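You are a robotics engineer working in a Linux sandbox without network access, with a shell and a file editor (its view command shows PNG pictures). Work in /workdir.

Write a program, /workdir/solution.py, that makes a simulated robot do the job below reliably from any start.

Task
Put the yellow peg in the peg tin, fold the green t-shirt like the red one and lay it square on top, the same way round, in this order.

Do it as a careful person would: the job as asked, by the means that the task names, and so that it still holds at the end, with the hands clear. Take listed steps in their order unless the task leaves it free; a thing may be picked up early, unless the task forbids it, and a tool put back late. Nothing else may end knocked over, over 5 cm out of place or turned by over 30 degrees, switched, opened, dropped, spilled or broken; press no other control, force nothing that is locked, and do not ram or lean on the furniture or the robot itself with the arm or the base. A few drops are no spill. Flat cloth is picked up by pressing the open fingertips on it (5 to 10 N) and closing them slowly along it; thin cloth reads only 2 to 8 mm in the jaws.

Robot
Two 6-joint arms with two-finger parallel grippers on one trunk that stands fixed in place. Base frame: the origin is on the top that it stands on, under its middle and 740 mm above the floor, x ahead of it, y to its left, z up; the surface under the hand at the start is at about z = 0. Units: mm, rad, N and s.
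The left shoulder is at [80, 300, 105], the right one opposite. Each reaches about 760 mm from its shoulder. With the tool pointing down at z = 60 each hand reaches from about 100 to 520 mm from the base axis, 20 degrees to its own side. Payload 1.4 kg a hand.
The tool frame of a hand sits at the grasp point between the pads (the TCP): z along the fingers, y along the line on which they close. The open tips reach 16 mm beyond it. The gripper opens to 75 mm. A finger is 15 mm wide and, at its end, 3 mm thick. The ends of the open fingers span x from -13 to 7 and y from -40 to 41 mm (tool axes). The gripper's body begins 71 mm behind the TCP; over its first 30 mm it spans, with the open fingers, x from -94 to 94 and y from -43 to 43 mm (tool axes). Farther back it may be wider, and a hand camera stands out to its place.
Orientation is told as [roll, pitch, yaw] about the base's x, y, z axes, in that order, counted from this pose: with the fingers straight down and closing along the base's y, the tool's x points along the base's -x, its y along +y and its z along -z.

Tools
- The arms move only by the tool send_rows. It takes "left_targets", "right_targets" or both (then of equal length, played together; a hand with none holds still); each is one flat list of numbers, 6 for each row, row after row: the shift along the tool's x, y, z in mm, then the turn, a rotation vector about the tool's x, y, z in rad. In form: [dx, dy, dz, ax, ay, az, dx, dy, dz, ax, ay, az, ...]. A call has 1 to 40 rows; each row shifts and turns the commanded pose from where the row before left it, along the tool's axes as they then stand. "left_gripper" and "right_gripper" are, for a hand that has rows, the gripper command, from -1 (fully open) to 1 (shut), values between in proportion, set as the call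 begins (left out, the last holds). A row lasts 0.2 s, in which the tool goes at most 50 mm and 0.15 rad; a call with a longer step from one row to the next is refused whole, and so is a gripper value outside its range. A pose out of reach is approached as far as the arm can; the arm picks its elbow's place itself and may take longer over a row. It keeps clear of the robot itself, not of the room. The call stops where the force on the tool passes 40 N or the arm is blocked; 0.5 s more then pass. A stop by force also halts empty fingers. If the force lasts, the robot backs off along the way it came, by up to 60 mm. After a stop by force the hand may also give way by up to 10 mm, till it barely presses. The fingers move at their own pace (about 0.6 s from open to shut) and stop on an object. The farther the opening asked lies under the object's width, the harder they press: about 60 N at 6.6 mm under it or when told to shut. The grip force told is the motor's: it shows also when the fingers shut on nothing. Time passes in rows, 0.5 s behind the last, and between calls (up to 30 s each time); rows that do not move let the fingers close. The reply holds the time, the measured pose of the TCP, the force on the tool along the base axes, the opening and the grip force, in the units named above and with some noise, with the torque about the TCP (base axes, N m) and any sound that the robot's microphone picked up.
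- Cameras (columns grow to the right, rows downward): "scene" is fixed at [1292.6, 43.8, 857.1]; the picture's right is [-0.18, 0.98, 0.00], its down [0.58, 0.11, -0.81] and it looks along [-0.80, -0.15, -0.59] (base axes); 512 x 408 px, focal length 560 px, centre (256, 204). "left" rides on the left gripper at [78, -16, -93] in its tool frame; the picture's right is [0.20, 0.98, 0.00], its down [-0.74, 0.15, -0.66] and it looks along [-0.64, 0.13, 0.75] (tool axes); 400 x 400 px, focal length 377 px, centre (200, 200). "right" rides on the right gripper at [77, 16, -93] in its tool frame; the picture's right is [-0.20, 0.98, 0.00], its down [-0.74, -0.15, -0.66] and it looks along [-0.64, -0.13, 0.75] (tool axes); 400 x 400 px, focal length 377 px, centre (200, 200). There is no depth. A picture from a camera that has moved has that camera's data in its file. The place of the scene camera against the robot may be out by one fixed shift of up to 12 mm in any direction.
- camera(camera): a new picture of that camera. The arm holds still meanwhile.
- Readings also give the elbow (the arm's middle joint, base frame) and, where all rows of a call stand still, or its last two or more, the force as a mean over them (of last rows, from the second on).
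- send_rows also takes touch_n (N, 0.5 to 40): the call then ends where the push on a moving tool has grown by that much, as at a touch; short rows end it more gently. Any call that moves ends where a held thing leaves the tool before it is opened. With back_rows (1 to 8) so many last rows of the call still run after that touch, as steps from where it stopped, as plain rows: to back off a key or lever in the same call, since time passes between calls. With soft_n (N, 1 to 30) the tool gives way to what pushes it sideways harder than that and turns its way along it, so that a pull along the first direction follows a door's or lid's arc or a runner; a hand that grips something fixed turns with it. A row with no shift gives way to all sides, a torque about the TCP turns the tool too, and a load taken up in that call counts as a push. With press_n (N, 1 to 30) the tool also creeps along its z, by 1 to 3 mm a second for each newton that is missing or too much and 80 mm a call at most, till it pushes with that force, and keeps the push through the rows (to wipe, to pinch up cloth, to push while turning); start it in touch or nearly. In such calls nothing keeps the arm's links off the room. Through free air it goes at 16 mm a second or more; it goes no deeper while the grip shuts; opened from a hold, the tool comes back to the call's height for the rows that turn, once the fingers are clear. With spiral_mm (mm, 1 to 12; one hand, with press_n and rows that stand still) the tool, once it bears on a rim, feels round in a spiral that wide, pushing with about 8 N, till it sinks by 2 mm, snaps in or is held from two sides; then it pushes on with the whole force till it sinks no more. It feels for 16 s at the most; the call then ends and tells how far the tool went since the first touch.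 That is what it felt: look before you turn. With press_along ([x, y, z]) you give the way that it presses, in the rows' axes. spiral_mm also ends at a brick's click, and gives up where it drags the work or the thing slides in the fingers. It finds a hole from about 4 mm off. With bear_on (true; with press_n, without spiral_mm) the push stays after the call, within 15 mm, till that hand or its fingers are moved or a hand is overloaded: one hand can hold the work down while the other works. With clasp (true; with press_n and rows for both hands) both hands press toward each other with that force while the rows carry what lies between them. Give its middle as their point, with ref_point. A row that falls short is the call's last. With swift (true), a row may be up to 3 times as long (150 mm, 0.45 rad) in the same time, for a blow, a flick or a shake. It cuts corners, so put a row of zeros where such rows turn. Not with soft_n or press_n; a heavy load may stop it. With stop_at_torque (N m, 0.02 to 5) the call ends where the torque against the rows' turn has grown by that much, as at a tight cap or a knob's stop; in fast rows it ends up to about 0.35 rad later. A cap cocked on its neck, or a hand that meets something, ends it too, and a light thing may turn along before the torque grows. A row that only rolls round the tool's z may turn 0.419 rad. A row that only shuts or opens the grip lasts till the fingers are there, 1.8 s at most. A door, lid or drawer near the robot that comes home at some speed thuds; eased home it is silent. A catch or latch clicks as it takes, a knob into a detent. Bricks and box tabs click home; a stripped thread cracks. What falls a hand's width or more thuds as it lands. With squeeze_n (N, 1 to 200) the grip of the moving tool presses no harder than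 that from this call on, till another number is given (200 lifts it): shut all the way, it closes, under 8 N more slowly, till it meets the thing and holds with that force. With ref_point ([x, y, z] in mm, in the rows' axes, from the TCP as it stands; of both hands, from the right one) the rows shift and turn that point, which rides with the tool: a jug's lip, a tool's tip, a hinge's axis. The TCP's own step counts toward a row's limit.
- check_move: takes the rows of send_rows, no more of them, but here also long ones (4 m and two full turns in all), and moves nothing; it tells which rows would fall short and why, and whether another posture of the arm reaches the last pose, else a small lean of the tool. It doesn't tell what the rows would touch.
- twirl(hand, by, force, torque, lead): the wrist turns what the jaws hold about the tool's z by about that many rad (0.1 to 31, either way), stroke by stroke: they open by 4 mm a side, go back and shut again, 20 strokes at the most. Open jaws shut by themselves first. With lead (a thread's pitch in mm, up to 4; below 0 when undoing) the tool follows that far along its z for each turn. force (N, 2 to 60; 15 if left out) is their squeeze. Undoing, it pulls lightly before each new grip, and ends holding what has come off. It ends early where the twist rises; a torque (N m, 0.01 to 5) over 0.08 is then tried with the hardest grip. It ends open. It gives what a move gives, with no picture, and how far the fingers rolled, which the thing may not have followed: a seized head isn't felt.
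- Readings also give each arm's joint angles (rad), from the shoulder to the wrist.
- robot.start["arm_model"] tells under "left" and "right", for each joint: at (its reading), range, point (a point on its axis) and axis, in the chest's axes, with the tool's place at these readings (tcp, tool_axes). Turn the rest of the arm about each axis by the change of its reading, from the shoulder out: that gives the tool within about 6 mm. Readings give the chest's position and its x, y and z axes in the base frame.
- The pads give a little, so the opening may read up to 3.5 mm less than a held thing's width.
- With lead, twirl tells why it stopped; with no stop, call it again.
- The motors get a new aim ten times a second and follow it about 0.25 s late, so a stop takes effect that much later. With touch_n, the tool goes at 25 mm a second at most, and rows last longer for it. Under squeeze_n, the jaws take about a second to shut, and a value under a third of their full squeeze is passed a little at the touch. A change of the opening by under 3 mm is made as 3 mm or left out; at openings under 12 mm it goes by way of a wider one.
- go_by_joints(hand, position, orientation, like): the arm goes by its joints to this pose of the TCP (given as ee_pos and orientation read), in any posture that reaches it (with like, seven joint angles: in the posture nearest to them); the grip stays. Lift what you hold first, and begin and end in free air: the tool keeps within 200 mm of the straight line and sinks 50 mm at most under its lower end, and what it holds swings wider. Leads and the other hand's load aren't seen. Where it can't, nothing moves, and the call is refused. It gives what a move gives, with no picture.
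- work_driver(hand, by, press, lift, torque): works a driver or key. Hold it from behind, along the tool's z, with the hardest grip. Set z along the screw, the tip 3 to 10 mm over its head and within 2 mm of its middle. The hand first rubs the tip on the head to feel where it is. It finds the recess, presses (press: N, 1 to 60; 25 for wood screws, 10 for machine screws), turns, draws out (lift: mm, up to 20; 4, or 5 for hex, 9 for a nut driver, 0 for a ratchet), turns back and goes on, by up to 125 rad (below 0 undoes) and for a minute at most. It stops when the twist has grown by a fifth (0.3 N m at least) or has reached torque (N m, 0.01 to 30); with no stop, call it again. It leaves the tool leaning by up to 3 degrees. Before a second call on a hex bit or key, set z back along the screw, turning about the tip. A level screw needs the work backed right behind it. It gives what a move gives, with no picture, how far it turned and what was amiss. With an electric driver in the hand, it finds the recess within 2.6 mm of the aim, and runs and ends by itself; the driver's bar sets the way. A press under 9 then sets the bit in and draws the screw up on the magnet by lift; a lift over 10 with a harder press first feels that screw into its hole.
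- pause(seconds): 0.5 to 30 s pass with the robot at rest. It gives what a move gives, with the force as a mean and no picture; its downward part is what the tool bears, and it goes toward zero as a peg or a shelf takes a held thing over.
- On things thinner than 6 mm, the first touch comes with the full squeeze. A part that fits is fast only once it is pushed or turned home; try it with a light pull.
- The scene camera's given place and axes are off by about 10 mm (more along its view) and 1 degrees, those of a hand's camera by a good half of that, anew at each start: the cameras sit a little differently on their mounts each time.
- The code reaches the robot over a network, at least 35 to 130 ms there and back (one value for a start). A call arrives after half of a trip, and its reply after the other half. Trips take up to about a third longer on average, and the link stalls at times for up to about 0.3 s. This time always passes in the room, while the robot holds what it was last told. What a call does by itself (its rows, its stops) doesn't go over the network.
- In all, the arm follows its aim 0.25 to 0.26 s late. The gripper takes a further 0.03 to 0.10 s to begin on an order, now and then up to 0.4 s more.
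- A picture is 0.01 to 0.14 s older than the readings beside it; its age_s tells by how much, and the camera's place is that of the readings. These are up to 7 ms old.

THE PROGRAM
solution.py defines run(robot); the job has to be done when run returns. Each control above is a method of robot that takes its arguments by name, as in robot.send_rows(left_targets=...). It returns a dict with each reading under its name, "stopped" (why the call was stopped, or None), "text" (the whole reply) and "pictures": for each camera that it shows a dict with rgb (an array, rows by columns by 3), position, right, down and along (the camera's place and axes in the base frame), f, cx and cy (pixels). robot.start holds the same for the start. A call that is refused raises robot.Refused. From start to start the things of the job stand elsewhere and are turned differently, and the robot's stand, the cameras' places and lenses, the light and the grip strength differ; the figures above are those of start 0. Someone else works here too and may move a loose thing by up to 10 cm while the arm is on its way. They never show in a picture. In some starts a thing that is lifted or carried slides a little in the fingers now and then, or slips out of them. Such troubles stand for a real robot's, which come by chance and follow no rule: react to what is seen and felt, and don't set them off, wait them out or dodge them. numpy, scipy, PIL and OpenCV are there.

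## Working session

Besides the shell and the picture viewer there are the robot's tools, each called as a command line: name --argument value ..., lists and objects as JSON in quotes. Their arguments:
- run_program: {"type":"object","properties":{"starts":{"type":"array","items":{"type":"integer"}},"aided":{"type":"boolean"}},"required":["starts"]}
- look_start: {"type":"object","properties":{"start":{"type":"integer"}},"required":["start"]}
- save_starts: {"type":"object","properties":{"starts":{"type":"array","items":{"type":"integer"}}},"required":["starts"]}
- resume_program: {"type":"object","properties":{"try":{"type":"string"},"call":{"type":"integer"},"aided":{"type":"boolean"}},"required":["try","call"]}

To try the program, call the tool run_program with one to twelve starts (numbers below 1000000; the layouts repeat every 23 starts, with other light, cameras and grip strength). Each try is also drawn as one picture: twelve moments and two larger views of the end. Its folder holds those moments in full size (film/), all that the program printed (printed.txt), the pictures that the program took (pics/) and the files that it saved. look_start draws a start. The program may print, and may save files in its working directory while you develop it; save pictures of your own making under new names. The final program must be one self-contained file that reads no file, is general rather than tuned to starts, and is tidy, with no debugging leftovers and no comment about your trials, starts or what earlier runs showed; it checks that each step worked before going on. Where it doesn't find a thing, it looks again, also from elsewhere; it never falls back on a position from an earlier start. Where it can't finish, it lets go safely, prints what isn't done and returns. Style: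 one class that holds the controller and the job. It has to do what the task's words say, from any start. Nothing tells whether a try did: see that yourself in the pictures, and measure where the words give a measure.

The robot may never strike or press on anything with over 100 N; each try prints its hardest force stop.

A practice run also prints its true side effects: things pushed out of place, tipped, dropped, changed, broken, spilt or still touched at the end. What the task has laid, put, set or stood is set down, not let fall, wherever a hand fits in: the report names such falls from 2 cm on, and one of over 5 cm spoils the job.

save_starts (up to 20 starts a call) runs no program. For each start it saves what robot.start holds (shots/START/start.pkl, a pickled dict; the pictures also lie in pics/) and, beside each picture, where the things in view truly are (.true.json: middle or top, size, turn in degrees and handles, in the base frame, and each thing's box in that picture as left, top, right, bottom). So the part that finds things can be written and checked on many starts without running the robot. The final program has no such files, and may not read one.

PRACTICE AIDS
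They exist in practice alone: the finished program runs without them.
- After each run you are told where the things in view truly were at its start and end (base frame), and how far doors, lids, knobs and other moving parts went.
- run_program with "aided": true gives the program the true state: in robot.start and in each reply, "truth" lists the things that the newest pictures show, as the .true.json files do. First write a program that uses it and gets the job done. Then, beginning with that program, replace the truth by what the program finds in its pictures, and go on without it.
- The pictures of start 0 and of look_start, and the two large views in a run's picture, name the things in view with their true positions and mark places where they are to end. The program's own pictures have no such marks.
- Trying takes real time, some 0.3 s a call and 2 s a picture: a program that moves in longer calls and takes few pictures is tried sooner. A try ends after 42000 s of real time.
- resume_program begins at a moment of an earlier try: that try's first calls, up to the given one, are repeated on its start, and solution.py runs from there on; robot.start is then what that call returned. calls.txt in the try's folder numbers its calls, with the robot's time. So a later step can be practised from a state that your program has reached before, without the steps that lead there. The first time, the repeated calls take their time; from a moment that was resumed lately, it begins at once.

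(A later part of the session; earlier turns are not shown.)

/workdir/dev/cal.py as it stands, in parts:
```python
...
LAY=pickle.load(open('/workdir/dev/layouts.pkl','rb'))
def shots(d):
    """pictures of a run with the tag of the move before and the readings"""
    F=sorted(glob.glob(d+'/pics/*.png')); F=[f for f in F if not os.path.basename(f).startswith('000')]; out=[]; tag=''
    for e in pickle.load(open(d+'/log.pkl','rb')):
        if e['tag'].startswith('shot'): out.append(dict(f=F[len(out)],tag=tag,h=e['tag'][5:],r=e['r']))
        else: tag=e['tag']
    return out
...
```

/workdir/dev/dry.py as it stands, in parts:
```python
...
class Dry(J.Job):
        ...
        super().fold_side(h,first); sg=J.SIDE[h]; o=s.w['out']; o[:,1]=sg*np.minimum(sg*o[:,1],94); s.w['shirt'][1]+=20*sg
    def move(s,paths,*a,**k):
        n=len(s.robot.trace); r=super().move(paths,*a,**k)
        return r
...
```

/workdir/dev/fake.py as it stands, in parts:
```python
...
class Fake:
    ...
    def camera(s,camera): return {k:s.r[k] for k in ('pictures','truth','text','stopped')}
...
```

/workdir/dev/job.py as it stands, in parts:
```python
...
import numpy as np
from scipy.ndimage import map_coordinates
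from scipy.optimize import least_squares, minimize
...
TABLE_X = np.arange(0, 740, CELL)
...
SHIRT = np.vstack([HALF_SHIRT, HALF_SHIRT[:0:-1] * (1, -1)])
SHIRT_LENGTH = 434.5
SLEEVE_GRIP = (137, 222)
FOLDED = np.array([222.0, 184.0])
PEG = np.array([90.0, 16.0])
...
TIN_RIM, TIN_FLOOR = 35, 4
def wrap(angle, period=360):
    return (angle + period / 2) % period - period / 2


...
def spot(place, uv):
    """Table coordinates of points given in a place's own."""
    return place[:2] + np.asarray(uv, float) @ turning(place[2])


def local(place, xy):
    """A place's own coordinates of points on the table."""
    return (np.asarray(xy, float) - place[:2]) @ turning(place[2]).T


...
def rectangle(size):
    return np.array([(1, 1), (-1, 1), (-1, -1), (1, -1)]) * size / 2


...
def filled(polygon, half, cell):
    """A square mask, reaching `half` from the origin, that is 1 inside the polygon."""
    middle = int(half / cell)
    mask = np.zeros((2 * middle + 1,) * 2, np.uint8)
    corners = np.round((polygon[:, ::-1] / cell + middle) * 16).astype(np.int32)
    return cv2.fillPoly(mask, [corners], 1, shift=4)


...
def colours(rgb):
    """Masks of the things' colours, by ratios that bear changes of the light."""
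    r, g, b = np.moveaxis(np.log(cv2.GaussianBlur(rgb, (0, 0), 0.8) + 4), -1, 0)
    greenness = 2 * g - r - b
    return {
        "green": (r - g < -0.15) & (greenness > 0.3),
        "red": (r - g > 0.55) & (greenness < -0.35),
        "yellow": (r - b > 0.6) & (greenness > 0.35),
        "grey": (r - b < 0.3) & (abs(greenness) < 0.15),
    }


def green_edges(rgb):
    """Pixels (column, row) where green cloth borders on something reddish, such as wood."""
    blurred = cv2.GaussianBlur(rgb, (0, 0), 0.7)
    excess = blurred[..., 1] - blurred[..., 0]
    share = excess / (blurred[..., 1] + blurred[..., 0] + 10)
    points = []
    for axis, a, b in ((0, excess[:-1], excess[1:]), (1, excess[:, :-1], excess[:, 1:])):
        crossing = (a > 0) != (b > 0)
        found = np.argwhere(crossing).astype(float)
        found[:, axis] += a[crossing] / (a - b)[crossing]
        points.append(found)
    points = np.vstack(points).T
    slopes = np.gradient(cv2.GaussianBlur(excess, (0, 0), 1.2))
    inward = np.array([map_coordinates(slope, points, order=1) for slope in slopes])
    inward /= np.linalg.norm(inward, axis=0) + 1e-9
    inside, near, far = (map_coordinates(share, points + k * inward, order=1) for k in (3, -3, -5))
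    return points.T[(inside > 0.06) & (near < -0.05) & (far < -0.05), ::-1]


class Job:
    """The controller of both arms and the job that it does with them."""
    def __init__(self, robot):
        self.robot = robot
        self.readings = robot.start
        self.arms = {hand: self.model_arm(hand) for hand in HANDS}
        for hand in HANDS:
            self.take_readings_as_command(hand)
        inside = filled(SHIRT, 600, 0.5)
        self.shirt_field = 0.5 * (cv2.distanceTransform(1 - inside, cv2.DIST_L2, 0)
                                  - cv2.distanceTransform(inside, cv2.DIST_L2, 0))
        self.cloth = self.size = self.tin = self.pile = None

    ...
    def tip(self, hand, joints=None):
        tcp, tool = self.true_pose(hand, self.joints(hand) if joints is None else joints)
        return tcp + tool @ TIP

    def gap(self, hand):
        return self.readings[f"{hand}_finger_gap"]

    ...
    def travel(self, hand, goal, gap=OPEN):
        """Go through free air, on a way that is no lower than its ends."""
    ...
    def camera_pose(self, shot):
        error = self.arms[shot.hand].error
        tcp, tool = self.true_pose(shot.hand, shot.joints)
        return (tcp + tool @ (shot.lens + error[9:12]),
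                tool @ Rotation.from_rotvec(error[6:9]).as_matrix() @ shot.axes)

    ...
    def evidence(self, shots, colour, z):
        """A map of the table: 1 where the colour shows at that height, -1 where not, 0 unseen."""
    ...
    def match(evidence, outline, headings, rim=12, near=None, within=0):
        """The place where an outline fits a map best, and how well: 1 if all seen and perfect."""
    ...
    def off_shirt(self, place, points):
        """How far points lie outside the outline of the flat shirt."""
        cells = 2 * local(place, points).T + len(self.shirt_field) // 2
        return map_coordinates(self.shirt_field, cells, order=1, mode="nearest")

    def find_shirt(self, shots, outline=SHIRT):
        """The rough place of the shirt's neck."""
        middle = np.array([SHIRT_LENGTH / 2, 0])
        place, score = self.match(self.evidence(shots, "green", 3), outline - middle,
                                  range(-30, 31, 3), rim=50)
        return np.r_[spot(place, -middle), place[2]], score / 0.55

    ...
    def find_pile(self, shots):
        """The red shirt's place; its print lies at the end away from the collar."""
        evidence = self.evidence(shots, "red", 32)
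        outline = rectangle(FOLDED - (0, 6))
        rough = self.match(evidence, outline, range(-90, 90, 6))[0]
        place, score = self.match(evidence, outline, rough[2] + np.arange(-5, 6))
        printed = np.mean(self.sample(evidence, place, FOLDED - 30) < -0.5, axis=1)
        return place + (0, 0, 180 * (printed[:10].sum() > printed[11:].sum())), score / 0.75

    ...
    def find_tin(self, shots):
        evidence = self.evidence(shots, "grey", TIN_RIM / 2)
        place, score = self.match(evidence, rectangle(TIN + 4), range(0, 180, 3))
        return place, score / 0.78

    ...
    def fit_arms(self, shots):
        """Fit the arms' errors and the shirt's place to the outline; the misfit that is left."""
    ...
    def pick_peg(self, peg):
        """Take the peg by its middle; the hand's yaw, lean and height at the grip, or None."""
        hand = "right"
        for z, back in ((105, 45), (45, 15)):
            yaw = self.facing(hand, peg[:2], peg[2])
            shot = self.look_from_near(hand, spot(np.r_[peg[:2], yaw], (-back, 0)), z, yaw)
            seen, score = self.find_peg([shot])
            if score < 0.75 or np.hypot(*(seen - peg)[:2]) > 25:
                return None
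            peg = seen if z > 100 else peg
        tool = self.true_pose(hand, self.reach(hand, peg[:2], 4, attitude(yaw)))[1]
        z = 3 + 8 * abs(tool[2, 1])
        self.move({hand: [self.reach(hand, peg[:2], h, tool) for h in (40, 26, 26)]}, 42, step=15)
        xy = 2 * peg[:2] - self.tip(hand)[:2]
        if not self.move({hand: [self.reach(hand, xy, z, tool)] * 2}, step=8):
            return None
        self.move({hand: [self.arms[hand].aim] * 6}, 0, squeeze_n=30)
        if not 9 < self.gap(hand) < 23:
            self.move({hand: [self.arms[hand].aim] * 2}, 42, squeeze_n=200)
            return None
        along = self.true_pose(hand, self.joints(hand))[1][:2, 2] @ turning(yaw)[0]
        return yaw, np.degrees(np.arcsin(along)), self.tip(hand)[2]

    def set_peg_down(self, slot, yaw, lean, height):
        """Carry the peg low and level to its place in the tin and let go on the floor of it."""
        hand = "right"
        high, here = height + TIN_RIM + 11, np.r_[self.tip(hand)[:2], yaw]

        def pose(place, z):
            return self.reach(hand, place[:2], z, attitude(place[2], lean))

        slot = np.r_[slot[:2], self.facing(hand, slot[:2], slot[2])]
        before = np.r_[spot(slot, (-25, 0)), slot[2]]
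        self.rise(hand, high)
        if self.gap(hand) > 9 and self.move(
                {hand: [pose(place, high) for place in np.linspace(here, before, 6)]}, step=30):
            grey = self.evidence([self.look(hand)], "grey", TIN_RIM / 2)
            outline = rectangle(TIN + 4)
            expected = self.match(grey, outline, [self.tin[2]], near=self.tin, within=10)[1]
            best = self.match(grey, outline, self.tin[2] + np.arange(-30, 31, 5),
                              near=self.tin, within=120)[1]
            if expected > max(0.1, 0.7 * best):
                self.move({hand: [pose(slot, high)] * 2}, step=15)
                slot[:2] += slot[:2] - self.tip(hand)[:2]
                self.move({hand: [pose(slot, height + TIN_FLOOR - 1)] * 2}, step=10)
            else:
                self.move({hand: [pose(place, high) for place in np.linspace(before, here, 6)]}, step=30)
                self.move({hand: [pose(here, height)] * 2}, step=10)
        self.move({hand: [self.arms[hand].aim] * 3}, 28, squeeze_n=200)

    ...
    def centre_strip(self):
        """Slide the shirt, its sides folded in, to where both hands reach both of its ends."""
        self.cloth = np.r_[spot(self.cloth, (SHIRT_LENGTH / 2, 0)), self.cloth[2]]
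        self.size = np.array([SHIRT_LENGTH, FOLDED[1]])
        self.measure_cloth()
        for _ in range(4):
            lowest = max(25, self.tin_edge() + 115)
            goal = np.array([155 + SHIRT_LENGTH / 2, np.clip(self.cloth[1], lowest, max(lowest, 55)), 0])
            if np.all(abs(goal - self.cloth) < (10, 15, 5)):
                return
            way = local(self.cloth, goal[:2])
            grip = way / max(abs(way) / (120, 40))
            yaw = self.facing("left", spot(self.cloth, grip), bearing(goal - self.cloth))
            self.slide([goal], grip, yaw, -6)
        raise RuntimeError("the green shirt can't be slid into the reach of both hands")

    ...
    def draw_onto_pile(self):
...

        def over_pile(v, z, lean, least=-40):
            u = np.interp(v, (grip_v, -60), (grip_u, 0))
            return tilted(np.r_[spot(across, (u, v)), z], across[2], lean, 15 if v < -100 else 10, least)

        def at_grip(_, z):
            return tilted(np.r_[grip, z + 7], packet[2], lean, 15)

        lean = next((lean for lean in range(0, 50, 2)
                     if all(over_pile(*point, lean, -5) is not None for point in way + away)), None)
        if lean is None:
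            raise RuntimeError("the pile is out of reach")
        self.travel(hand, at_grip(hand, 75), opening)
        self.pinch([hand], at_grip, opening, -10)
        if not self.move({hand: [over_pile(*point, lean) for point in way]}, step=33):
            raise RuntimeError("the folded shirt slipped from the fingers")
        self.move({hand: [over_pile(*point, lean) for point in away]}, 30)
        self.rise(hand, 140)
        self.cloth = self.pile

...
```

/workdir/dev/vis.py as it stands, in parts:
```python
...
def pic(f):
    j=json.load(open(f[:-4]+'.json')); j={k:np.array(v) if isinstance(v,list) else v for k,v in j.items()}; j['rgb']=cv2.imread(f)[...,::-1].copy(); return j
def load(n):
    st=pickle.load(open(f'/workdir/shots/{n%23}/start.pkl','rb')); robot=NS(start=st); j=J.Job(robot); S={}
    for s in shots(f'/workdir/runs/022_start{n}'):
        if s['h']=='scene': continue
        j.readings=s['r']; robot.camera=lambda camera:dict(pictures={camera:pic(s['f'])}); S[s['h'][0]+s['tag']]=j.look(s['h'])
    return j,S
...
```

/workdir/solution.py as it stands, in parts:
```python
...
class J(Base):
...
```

View /workdir/view/t.png

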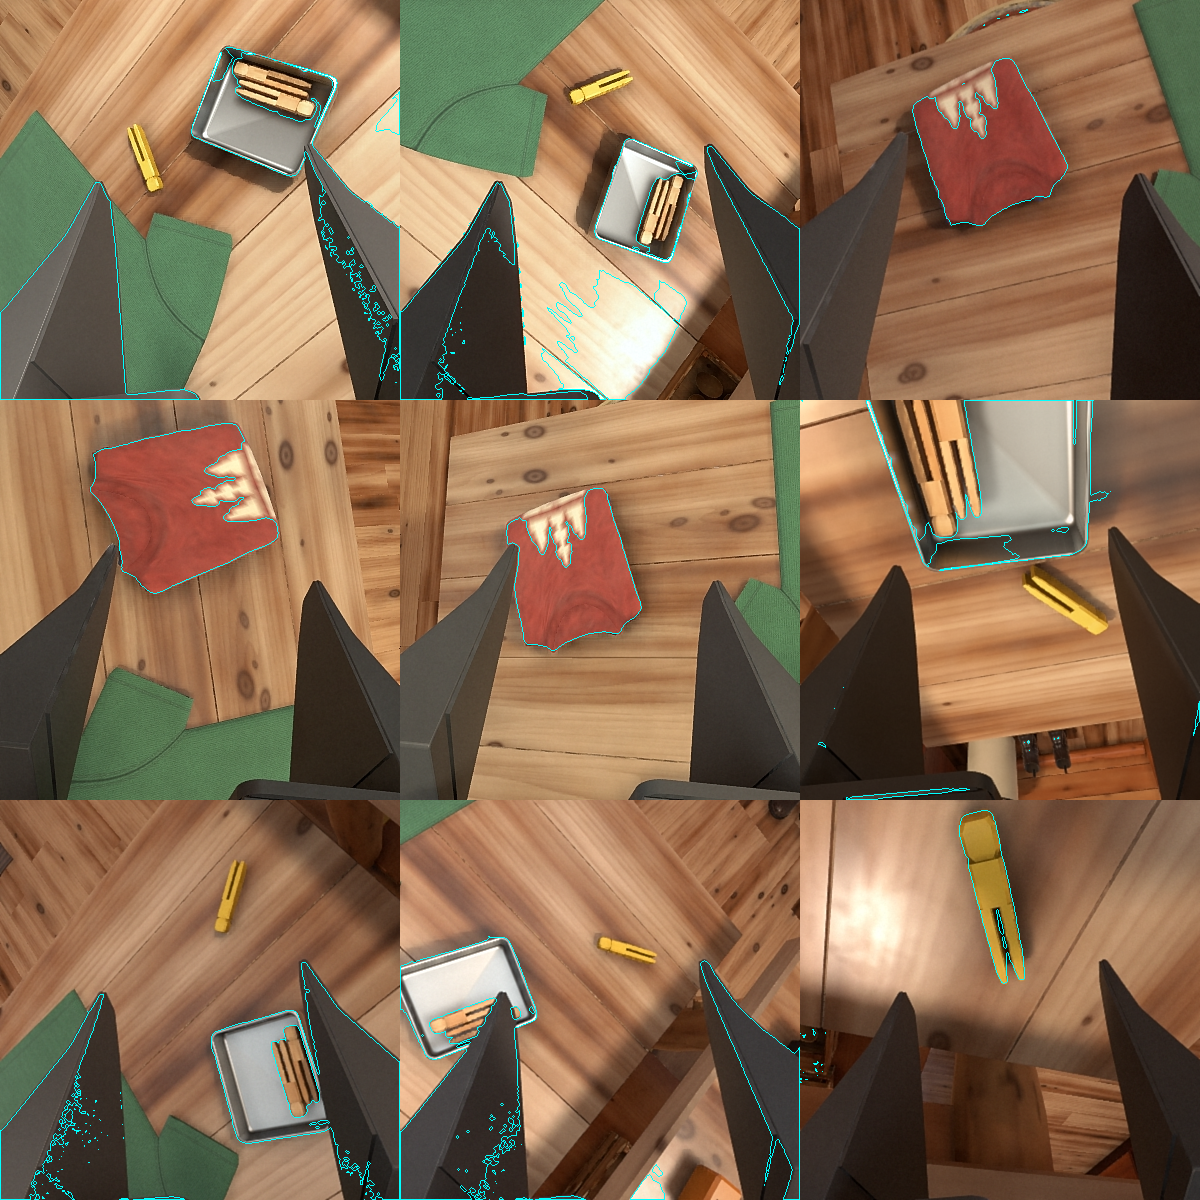

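```bash
cd /workdir; cat > /tmp/e.py <<'E'
import sys; sys.path.insert(0,'/workdir/dev')
from vis import *
from scipy.ndimage import binary_fill_holes
out={}
for n in (299,300,301,303,304,305,308,309,312,316,319,321):
    j,S=load(n); F={s['h'][0]+s['tag']:s['f'] for s in shots(f'/workdir/runs/022_start{n}')}
    j.cloth,sc=j.find_shirt([S['rtop-1']]); j.fit_arms([S['rtop-1'],S['rtop1']]); j.fit_arms([S[h+k] for h in 'rl' for k in('top1','top-1','across','sleeve')])
    out[n]=(j.arms,S,F)
pickle.dump(out,open('/tmp/vis.pkl','wb'))
E
python3 /tmp/e.py; cat > /tmp/e2.py <<'E'
import sys; sys.path.insert(0,'/workdir/dev')
from vis import *
from scipy.ndimage import binary_fill_holes
out=pickle.load(open('/tmp/vis.pkl','rb')); j=J.Job(NS(start=pickle.load(open('/workdir/shots/3/start.pkl','rb'))))
for n,(arms,S,F) in out.items():
    j.arms=arms; L=LAY[n%23]['peg tin']; T=np.r_[L['centre'][:2],L['yaw']-90]; print(n,end=' ')
    for var in (0,1):
      for k in('rpeg','rpeg+'):
        rgb=pic(F[k])['rgb'].astype('f4'); r,g,b=np.moveaxis(np.log(cv2.GaussianBlur(rgb,(0,0),.8)+4),-1,0)
        m=(r-b<(np.interp(g,np.log([170,220]),[.3,.12]) if var else .3))&(abs(2*g-r-b)<.15)
        S[k].colours['grey']=binary_fill_holes(cv2.morphologyEx(m.astype('u1'),cv2.MORPH_CLOSE,np.ones((5,5))))
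      for K in(['rpeg'],['rpeg+'],['rpeg','rpeg+']):
        e=j.evidence([S[k] for k in K],'grey',27); p,sc=j.match(e,J.rectangle(J.TIN+4),range(0,180,3),near=T,within=60)
        e2=np.where(np.hypot(J.TABLE_X[:,None]-T[0],J.TABLE_Y-T[1])<90,-1,e).astype('f4'); f=j.match(e2,J.rectangle(J.TIN+4),range(0,180,15))[1]
        print(np.r_[p[:2]-T[:2],J.wrap(p[2]-T[2],180)].round().astype(int),f'{sc:.2f}/{f:.2f}',end=' ')
      print('||',end=' ')
    print()
E
python3 /tmp/e2.py
```

```text
299 [4 3 2] 0.56/0.24 [-6 25 -4] 0.35/0.54 [4 1 2] 0.57/0.55 || [4 3 2] 0.56/0.24 [ 6 -3  2] 0.49/0.40 [6 1 2] 0.67/0.39 || 
300 [ 1  1 -2] 0.69/0.24 [ 1 -5  1] 0.80/0.25 [ 1 -3  1] 0.84/0.24 || [ 1  1 -2] 0.69/0.24 [ 1 -5  1] 0.80/0.25 [ 1 -3  1] 0.84/0.24 || 
301 [ 2 -3  0] 0.81/0.25 [ 6 -7  0] 0.79/0.24 [ 6 -3  0] 0.86/0.24 || [ 2 -3  0] 0.81/0.25 [ 6 -7  0] 0.79/0.24 [ 4 -5 -3] 0.86/0.24 || 
303 [ 2 -1  0] 0.78/0.25 [ 2 -3  0] 0.65/0.26 [ 2 -1  0] 0.87/0.24 || [ 2 -1  0] 0.78/0.25 [ 2 -3  0] 0.65/0.26 [ 2 -1  0] 0.88/0.24 || 
304 [ 2 -3  3] 0.56/0.24 [ 14   9 -90] 0.43/0.25 [ 2 -3  3] 0.72/0.24 || [ 2 -3  3] 0.56/0.24 [ 14   7 -87] 0.43/0.25 [ 2 -3  3] 0.71/0.24 || 
305 [-1 22 -1] 0.36/0.24 [ 1 -2 -1] 0.63/0.35 [ 3 -2 -1] 0.64/0.35 || [-1 20 -1] 0.36/0.24 [ 1 -2 -1] 0.67/0.25 [ 3 -2 -1] 0.69/0.25 || 
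308 [ 3 -3 -2] 0.64/0.24 [1 1 1] 0.60/0.25 [ 3 -1 -2] 0.81/0.24 || [ 3 -3 -2] 0.64/0.24 [1 1 1] 0.60/0.25 [ 3 -1 -2] 0.81/0.24 || 
309 [ 0 -1  2] 0.81/0.25 [ 0  1 -4] 0.56/0.26 [0 1 2] 0.85/0.24 || [ 0 -1  2] 0.81/0.25 [-2  1 -1] 0.51/0.26 [0 1 2] 0.85/0.23 || 
312 [6 9 1] 0.69/0.24 [ 18   7 -86] 0.54/0.25 [ 6  7 -2] 0.77/0.24 || [6 9 1] 0.69/0.24 [ 18   7 -86] 0.54/0.25 [ 6  7 -2] 0.77/0.24 || 
316 [-1  2  3] 0.38/0.28 [3 6 0] 0.61/0.43 [ 1  4 -3] 0.77/0.42 || [-1  2  3] 0.38/0.21 [3 6 0] 0.61/0.26 [ 1  4 -3] 0.77/0.18 || 
319 [ 2  2 -1] 0.80/0.21 [ 2  0 -1] 0.90/0.27 [ 2  2 -1] 0.93/0.34 || [ 2  2 -1] 0.80/0.21 [ 2  0 -1] 0.90/0.26 [ 2  2 -1] 0.93/0.18 || 
321 [ 2 -2  0] 0.71/0.23 [0 2 0] 0.35/0.25 [0 0 0] 0.75/0.24 || [ 2 -2  0] 0.71/0.23 [0 2 0] 0.35/0.25 [0 0 0] 0.75/0.24 || 
```

```bash
cd /workdir; cat > /tmp/p.py <<'E'
F='/workdir/dev/job.py'
s=open(F).read()
def rep(a,b,n=1):
    global s
    assert s.count(a)==n,(a,s.count(a)); s=s.replace(a,b)
def between(a,b,new):
    global s
    i=s.index(a); j=s.index(b,i); s=s[:i]+new+s[j:]
def done(): open(F,'w').write(s); compile(s,F,'exec')
E
python3 - <<'E'
exec(open('/tmp/p.py').read())
rep('from scipy.ndimage import map_coordinates','from scipy.ndimage import binary_fill_holes, map_coordinates')
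between('    greenness = 2 * g','def green_edges','''    greenness = 2 * g - r - b
    # Glare makes wood pale, so bright pixels have to be more neutral to count as grey.
    grey = (r - b < np.interp(g, np.log([170, 220]), [0.3, 0.12])) & (abs(greenness) < 0.15)
    closed = cv2.morphologyEx(grey.astype(np.uint8), cv2.MORPH_CLOSE, np.ones((5, 5)))
    return {
        "green": (r - g < -0.15) & (greenness > 0.3),
        "red": (r - g > 0.55) & (greenness < -0.35),
        "yellow": (r - b > 0.6) & (greenness > 0.35),
        "grey": grey,
        "within grey": binary_fill_holes(closed),
    }


''')
rep('''self.evidence(shots, "grey", TIN_RIM / 2)''','''self.evidence(shots, "within grey", TIN_RIM - 8)''')
rep('''self.evidence([self.look(hand)], "grey", TIN_RIM / 2)''','''self.evidence([self.look(hand)], "within grey", TIN_RIM - 8)''')
rep('score / 0.78','score / 0.64'); rep('score / 0.75','score / 0.7'); rep('if score < 0.75 or','if score < 0.65 or')
between('        lean = next((lean','        self.travel(hand, at_grip','''        lean = next((lean for least in (-5, -15, -25, -35) for lean in range(0, 35, 2)
                     if all(over_pile(*point, lean, least) is not None for point in way + away)), None)
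        if lean is None or at_grip(hand, 75) is None:
            raise RuntimeError("the pile is out of reach")
''')
done()
E
cat > dev/tail.py <<'E'


# ---- practice only
import os, sys, time, pickle, re, copy
class Dev(Job):
    def __init__(s, robot):
        sys.stdout = open('out.txt', 'w', buffering=1); s.t0 = time.time(); s.n = 0; s.log = []; s.stage = ''; s.truth = {}; s.pics = 0
        s.start = int(re.search(r'start(\d+)', os.getcwd()).group(1))
        class Proxy:
            start = robot.start; Refused = robot.Refused
            def __getattr__(p, name):
                def call(**k):
                    r = getattr(robot, name)(**k); s.n += 1
                    for t in r.get('truth') or []: s.truth[t['name']] = t
                    e = dict(n=s.n, stage=s.stage, name=name, k={a: b for a, b in k.items() if 'targets' not in a}, r={a: b for a, b in r.items() if a != 'pictures'})
                    if name == 'camera': s.pics += 1; e['pic'] = s.pics
                    s.log.append(e); return r
                return call
        if RESUME:
            s.__dict__.update(pickle.load(open(RESUME, 'rb'))); s.robot = Proxy(); s.t0 = time.time(); s.log = []; s.pics = 0; s.readings = {**s.readings, **robot.start}; s.skip = s.stage
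        else: s.skip = None; super().__init__(Proxy())
    def say(s, *a): print(f"#{s.n} t={s.readings['time']} w={time.time()-s.t0:.0f}", *a)
    def move(s, paths, gap=None, **k):
        ok = super().move(paths, gap, **k); who = sys._getframe(1).f_code.co_name
        if who != 'travel' or not ok:
            for h in paths:
                s.say(who, h, s.tip(h).round(), 'err', (s.tip(h) - s.tip(h, paths[h][-1])).round(), 'F', np.round(s.readings[h + '_contact_force']), 'gap', s.gap(h))
        if not ok: s.say('!!', s.readings['stopped'], [l for l in s.readings['text'].split('\n') if 'reach' in l])
        snd = [l for l in s.readings['text'].split('\n') if 'sound' in l or 'heard' in l]
        if snd: s.say('!!', snd)
        if who in SCENE and s.stage[:3] in 'fol,lay' and paths and min(s.tip(h)[2] for h in paths) < 75: s.robot.camera(camera='scene')
        return ok
    def look(s, hand):
        shot = super().look(hand); p, R = s.camera_pose(shot); s.log[-1].update(p=p, R=R, f=shot.focal, cloth=copy.copy(s.cloth), size=copy.copy(s.size), pile=s.pile); return shot
    def survey(s, hand, target, slant, find, name, shots=()):
        def f(shots):
            r = find(shots); s.say('find', name, 'pic', s.pics, np.round(r[0], 1), round(r[1], 2)); return r
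        r = super().survey(hand, target, slant, f, name, shots); t = s.truth.get({'the peg tin': 'peg tin', 'the yellow peg': 'yellow peg', 'the red shirt': 'folded red t-shirt'}.get(name, 'green t-shirt'), {})
        print('      truth', {k: v for k, v in t.items() if k in ('centre', 'yaw', 'tilt', 'neck', 'top_z', 'corners', 'foot_top_z')}); return r
    def fit_arms(s, shots):
        r = super().fit_arms(shots); s.say('calib', round(r, 1), s.cloth.round(1)); return r
    def locate_sleeve(s, hand, first):
        r = super().locate_sleeve(hand, first); s.say('sleeve', s.cloth.round(1), 'other', round(r, 1)); return r
    def steps(s):
        def wrapped(n, f):
            def g():
                if s.skip and s.skip != n: return
                s.skip = None; s.stage = n; s.say('=====', n)
                pickle.dump({k: v for k, v in s.__dict__.items() if k not in ('robot', 'log')}, open(f'state_{s.n}.pkl', 'wb'))
                try: f()
                finally: pickle.dump(s.log, open('log.pkl', 'wb'))
            return n, g
        return [wrapped(*x) for x in super().steps()]
RESUME = None
SCENE = ('together', 'draw_onto_pile', 'fold_side')
def run(robot): Dev(robot).run()
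E
cat > dev/mk.sh <<'E'
#!/bin/bash
cd /workdir; cat dev/job.py dev/tail.py $1 > solution.py; python3 -c "compile(open('solution.py').read(),'s','exec')"
E
chmod +x dev/mk.sh; sed -i 's/^    def move(s,paths,\*a,\*\*k):/    def survey(s,h,t,sl,find,name,shots=()):\n        def f(x):\n            r=find(x); print("     ",name,np.round(r[0]),round(r[1],2)) if V else 0; return r\n        return super().survey(h,t,sl,f,name,shots)\n&/' dev/dry.py; timeout 500 python3 dev/dry.py -v 2 18 | cut -c1-120
```

```text
== 2
      the green shirt [135.  28.   0.] 1.2
  looking over the table: t=56.8 cpu=3.5 looks=9
      the peg tin [ 422. -304.    6.] 1.33
      the yellow peg [ 520. -106.   48.] 0.41
      the yellow peg [ 520. -104.   48.] 0.41
      the yellow peg [516. -54. 144.] 0.43
      the yellow peg [ 522. -414.  156.] 1.28
      the peg tin [ 422. -304.    6.] 1.35
      the yellow peg [ 420. -282.    4.] 1.37
  putting the peg in the tin: t=100.2 cpu=5.3 looks=17
      the shirt [135.  26.   0.] 1.07
  folding the right side: t=121.6 cpu=0.8 looks=19
      the shirt [135.   6.   0.] 1.15
  folding the left side: t=145.4 cpu=0.8 looks=21
      the folded shirt [350.   7.  -0. 435. 185.] 1
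      the folded shirt [372.  25.  -0. 436. 187.] 1
  centring the shirt: t=163.6 cpu=0.6 looks=23
      the folded shirt [493.  25. 180. 224. 185.] 1
  folding the shirt across: t=189.8 cpu=0.4 looks=24
      the red shirt [320. 418.   6.] 0.77
      the red shirt [320. 418.   6.] 1.09
      the folded shirt [399. 150.  -8. 224. 186.] 1
  turning the shirt: t=224.2 cpu=1.2 looks=27
      the red shirt [320. 418.   6.] 0.85
      the red shirt [320. 418.   6.] 1.04
      the folded shirt [343. 194.   7. 225. 187.] 1
      the red shirt [320. 418.   6.] 0.85
      the red shirt [320. 418.   6.] 1.04
  lining the shirt up with the pile: t=256.6 cpu=2.0 looks=32
  laying the shirt on the pile: t=271.0 cpu=0.0 looks=32
      the folded shirt [320. 417.   6. 226. 188.] 1
  checking the pile: t=275.4 cpu=0.3 looks=33
The peg is in the tin and the green shirt lies folded on the red one.
  time 283.8 looks 33
== 18
      the green shirt [153. 137.   3.] 1.46
  looking over the table: t=56.6 cpu=4.8 looks=9
      the peg tin [ 310. -206.   24.] 1.27
      the yellow peg [ 426. -302.   84.] 1.36
      the peg tin [ 310. -204.   24.] 1.28
      the yellow peg [ 302. -188.   24.] 1.39
  putting the peg in the tin: t=82.2 cpu=3.6 looks=14
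      the shirt [151. 137.   3.] 1.2
  folding the right side: t=104.0 cpu=0.8 looks=16
      the shirt [153. 113.   3.] 1.09
  folding the left side: t=128.0 cpu=0.7 looks=18
      the folded shirt [369. 125.   4. 435. 185.] 1
      the folded shirt [372.  55.  -0. 436. 186.] 1
  centring the shirt: t=152.4 cpu=0.7 looks=20
      the folded shirt [493.  54. 180. 223. 185.] 1
  folding the shirt across: t=178.8 cpu=0.3 looks=21
      the red shirt [448. 554. -31.] 0.88
      the red shirt [448. 554. -31.] 1.16
      the folded shirt [399. 150. 341. 224. 186.] 1
  turning the shirt: t=205.4 cpu=1.2 looks=24
      the red shirt [448. 554. -31.] 1.04
      the folded shirt [332. 360. 328. 225. 187.] 1
      the red shirt [448. 554. -31.] 1.04
  lining the shirt up with the pile: t=225.2 cpu=1.1 looks=27
  laying the shirt on the pile: t=240.6 cpu=0.2 looks=27
      the folded shirt [448. 553. -31. 226. 187.] 1
  checking the pile: t=246.0 cpu=0.3 looks=28
The peg is in the tin and the green shirt lies folded on the red one.
  time 254.8 looks 28
```

```bash
cd /workdir; python3 - <<'E'
exec(open('/tmp/p.py').read())
rep('inside = filled(SHIRT, 600, 0.5)','inside = filled(SHIRT - SHIRT_MIDDLE, 350, 0.5)')
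rep('SHIRT_LENGTH = 434.5\n','SHIRT_LENGTH = 434.5\nSHIRT_MIDDLE = np.array([SHIRT_LENGTH / 2, 0])\n')
rep('cells = 2 * local(place, points).T + len','cells = 2 * (local(place, points) - SHIRT_MIDDLE).T + len')
rep('''        middle = np.array([SHIRT_LENGTH / 2, 0])
''','')
rep('outline - middle','outline - SHIRT_MIDDLE'); rep('spot(place, -middle)','spot(place, -SHIRT_MIDDLE)'); rep('spot(self.cloth, (SHIRT_LENGTH / 2, 0))','spot(self.cloth, SHIRT_MIDDLE)')
done()
t=open('dev/tail.py').read()
t=t.replace("not in ('robot', 'log')","not in ('robot', 'log', 'shirt_field', 'readings')}|{'readings': {k: v for k, v in s.readings.items() if k != 'pictures'}")
t=t.replace("            s.__dict__.update(pickle.load(open(RESUME, 'rb')));","            s.shirt_field = Job(type('R', (), {'start': pickle.load(open('/workdir/shots/3/start.pkl', 'rb'))})).shirt_field\n            s.__dict__.update(pickle.load(open(RESUME, 'rb')));")
open('dev/tail.py','w').write(t)
E
dev/mk.sh; cat > /tmp/t.py <<'E'
import sys,os; sys.argv=['x']; exec(open('/workdir/dev/dry.py').read().split("import fake\n")[0]); V=False
os.makedirs('/tmp/fake/0_start3',exist_ok=True); os.chdir('/tmp/fake/0_start3')
import importlib.util
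sp=importlib.util.spec_from_file_location('sol','/workdir/solution.py'); m=importlib.util.module_from_spec(sp); sp.loader.exec_module(m)
r=Fake(3); d=Dry(r,3); cam=r.camera
def camera(camera):
    if camera=='scene': return {}
    d.readings=j.readings; d.stage=j.stage; d.cloth=j.cloth; d.size=j.size; return cam(camera)
r.camera=camera; j=m.Dev(r); j.run()
E
python3 /tmp/t.py; tail -12 /tmp/fake/0_start3/out.txt | cut -c1-150; df -h /workdir | tail -1
```

```text
#68 t=129.8 w=14 pick_peg right [ 562. -205.   25.] err [-0. -1. -1.] F [-0.  1.  0.] gap 42.00000000000001
#69 t=131.2 w=14 pick_peg right [ 562. -204.    3.] err [-0. -1. -1.] F [-0.  1.  0.] gap 42.00000000000001
#70 t=133.0 w=14 pick_peg right [ 562. -204.    3.] err [-0. -1. -1.] F [-0.  1.  0.] gap 4
#71 t=134.0 w=14 pick_peg right [ 562. -204.    3.] err [-0. -1. -1.] F [-0.  1.  0.] gap 42.00000000000001
#72 t=135.4 w=14 rise right [ 562. -205.  109.] err [-0. -1. -1.] F [-0.  1.  0.] gap 42.00000000000001
#74 t=141.2 w=14 find the peg tin pic 25 [ 488. -324.    3.] 1.42
      truth {'centre': [492.0, -324.0, 18.0], 'yaw': 95.0, 'tilt': 0, 'foot_top_z': [0.0, 35.0]}
#74 t=141.2 w=15 find the yellow peg pic 25 [ 612. -218.   32.] 0.47
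#76 t=142.4 w=15 find the yellow peg pic 26 [ 562. -206.  120.] 1.41
      truth {'centre': [563.0, -205.0, 8.0], 'yaw': -58.0, 'tilt': 0, 'foot_top_z': [0.0, 16.0]}
#77 t=143.8 w=15 rise right [ 379. -235.  369.] err [ 0. -0. -1.] F [-0.  1.  0.] gap 75.0
Stopped: the yellow peg is not in the tin. Not done: putting the peg in the tin, folding the right side, folding the left side, centring the shirt, fo
/dev/vda        252G  2.6G   79G   4% /
```

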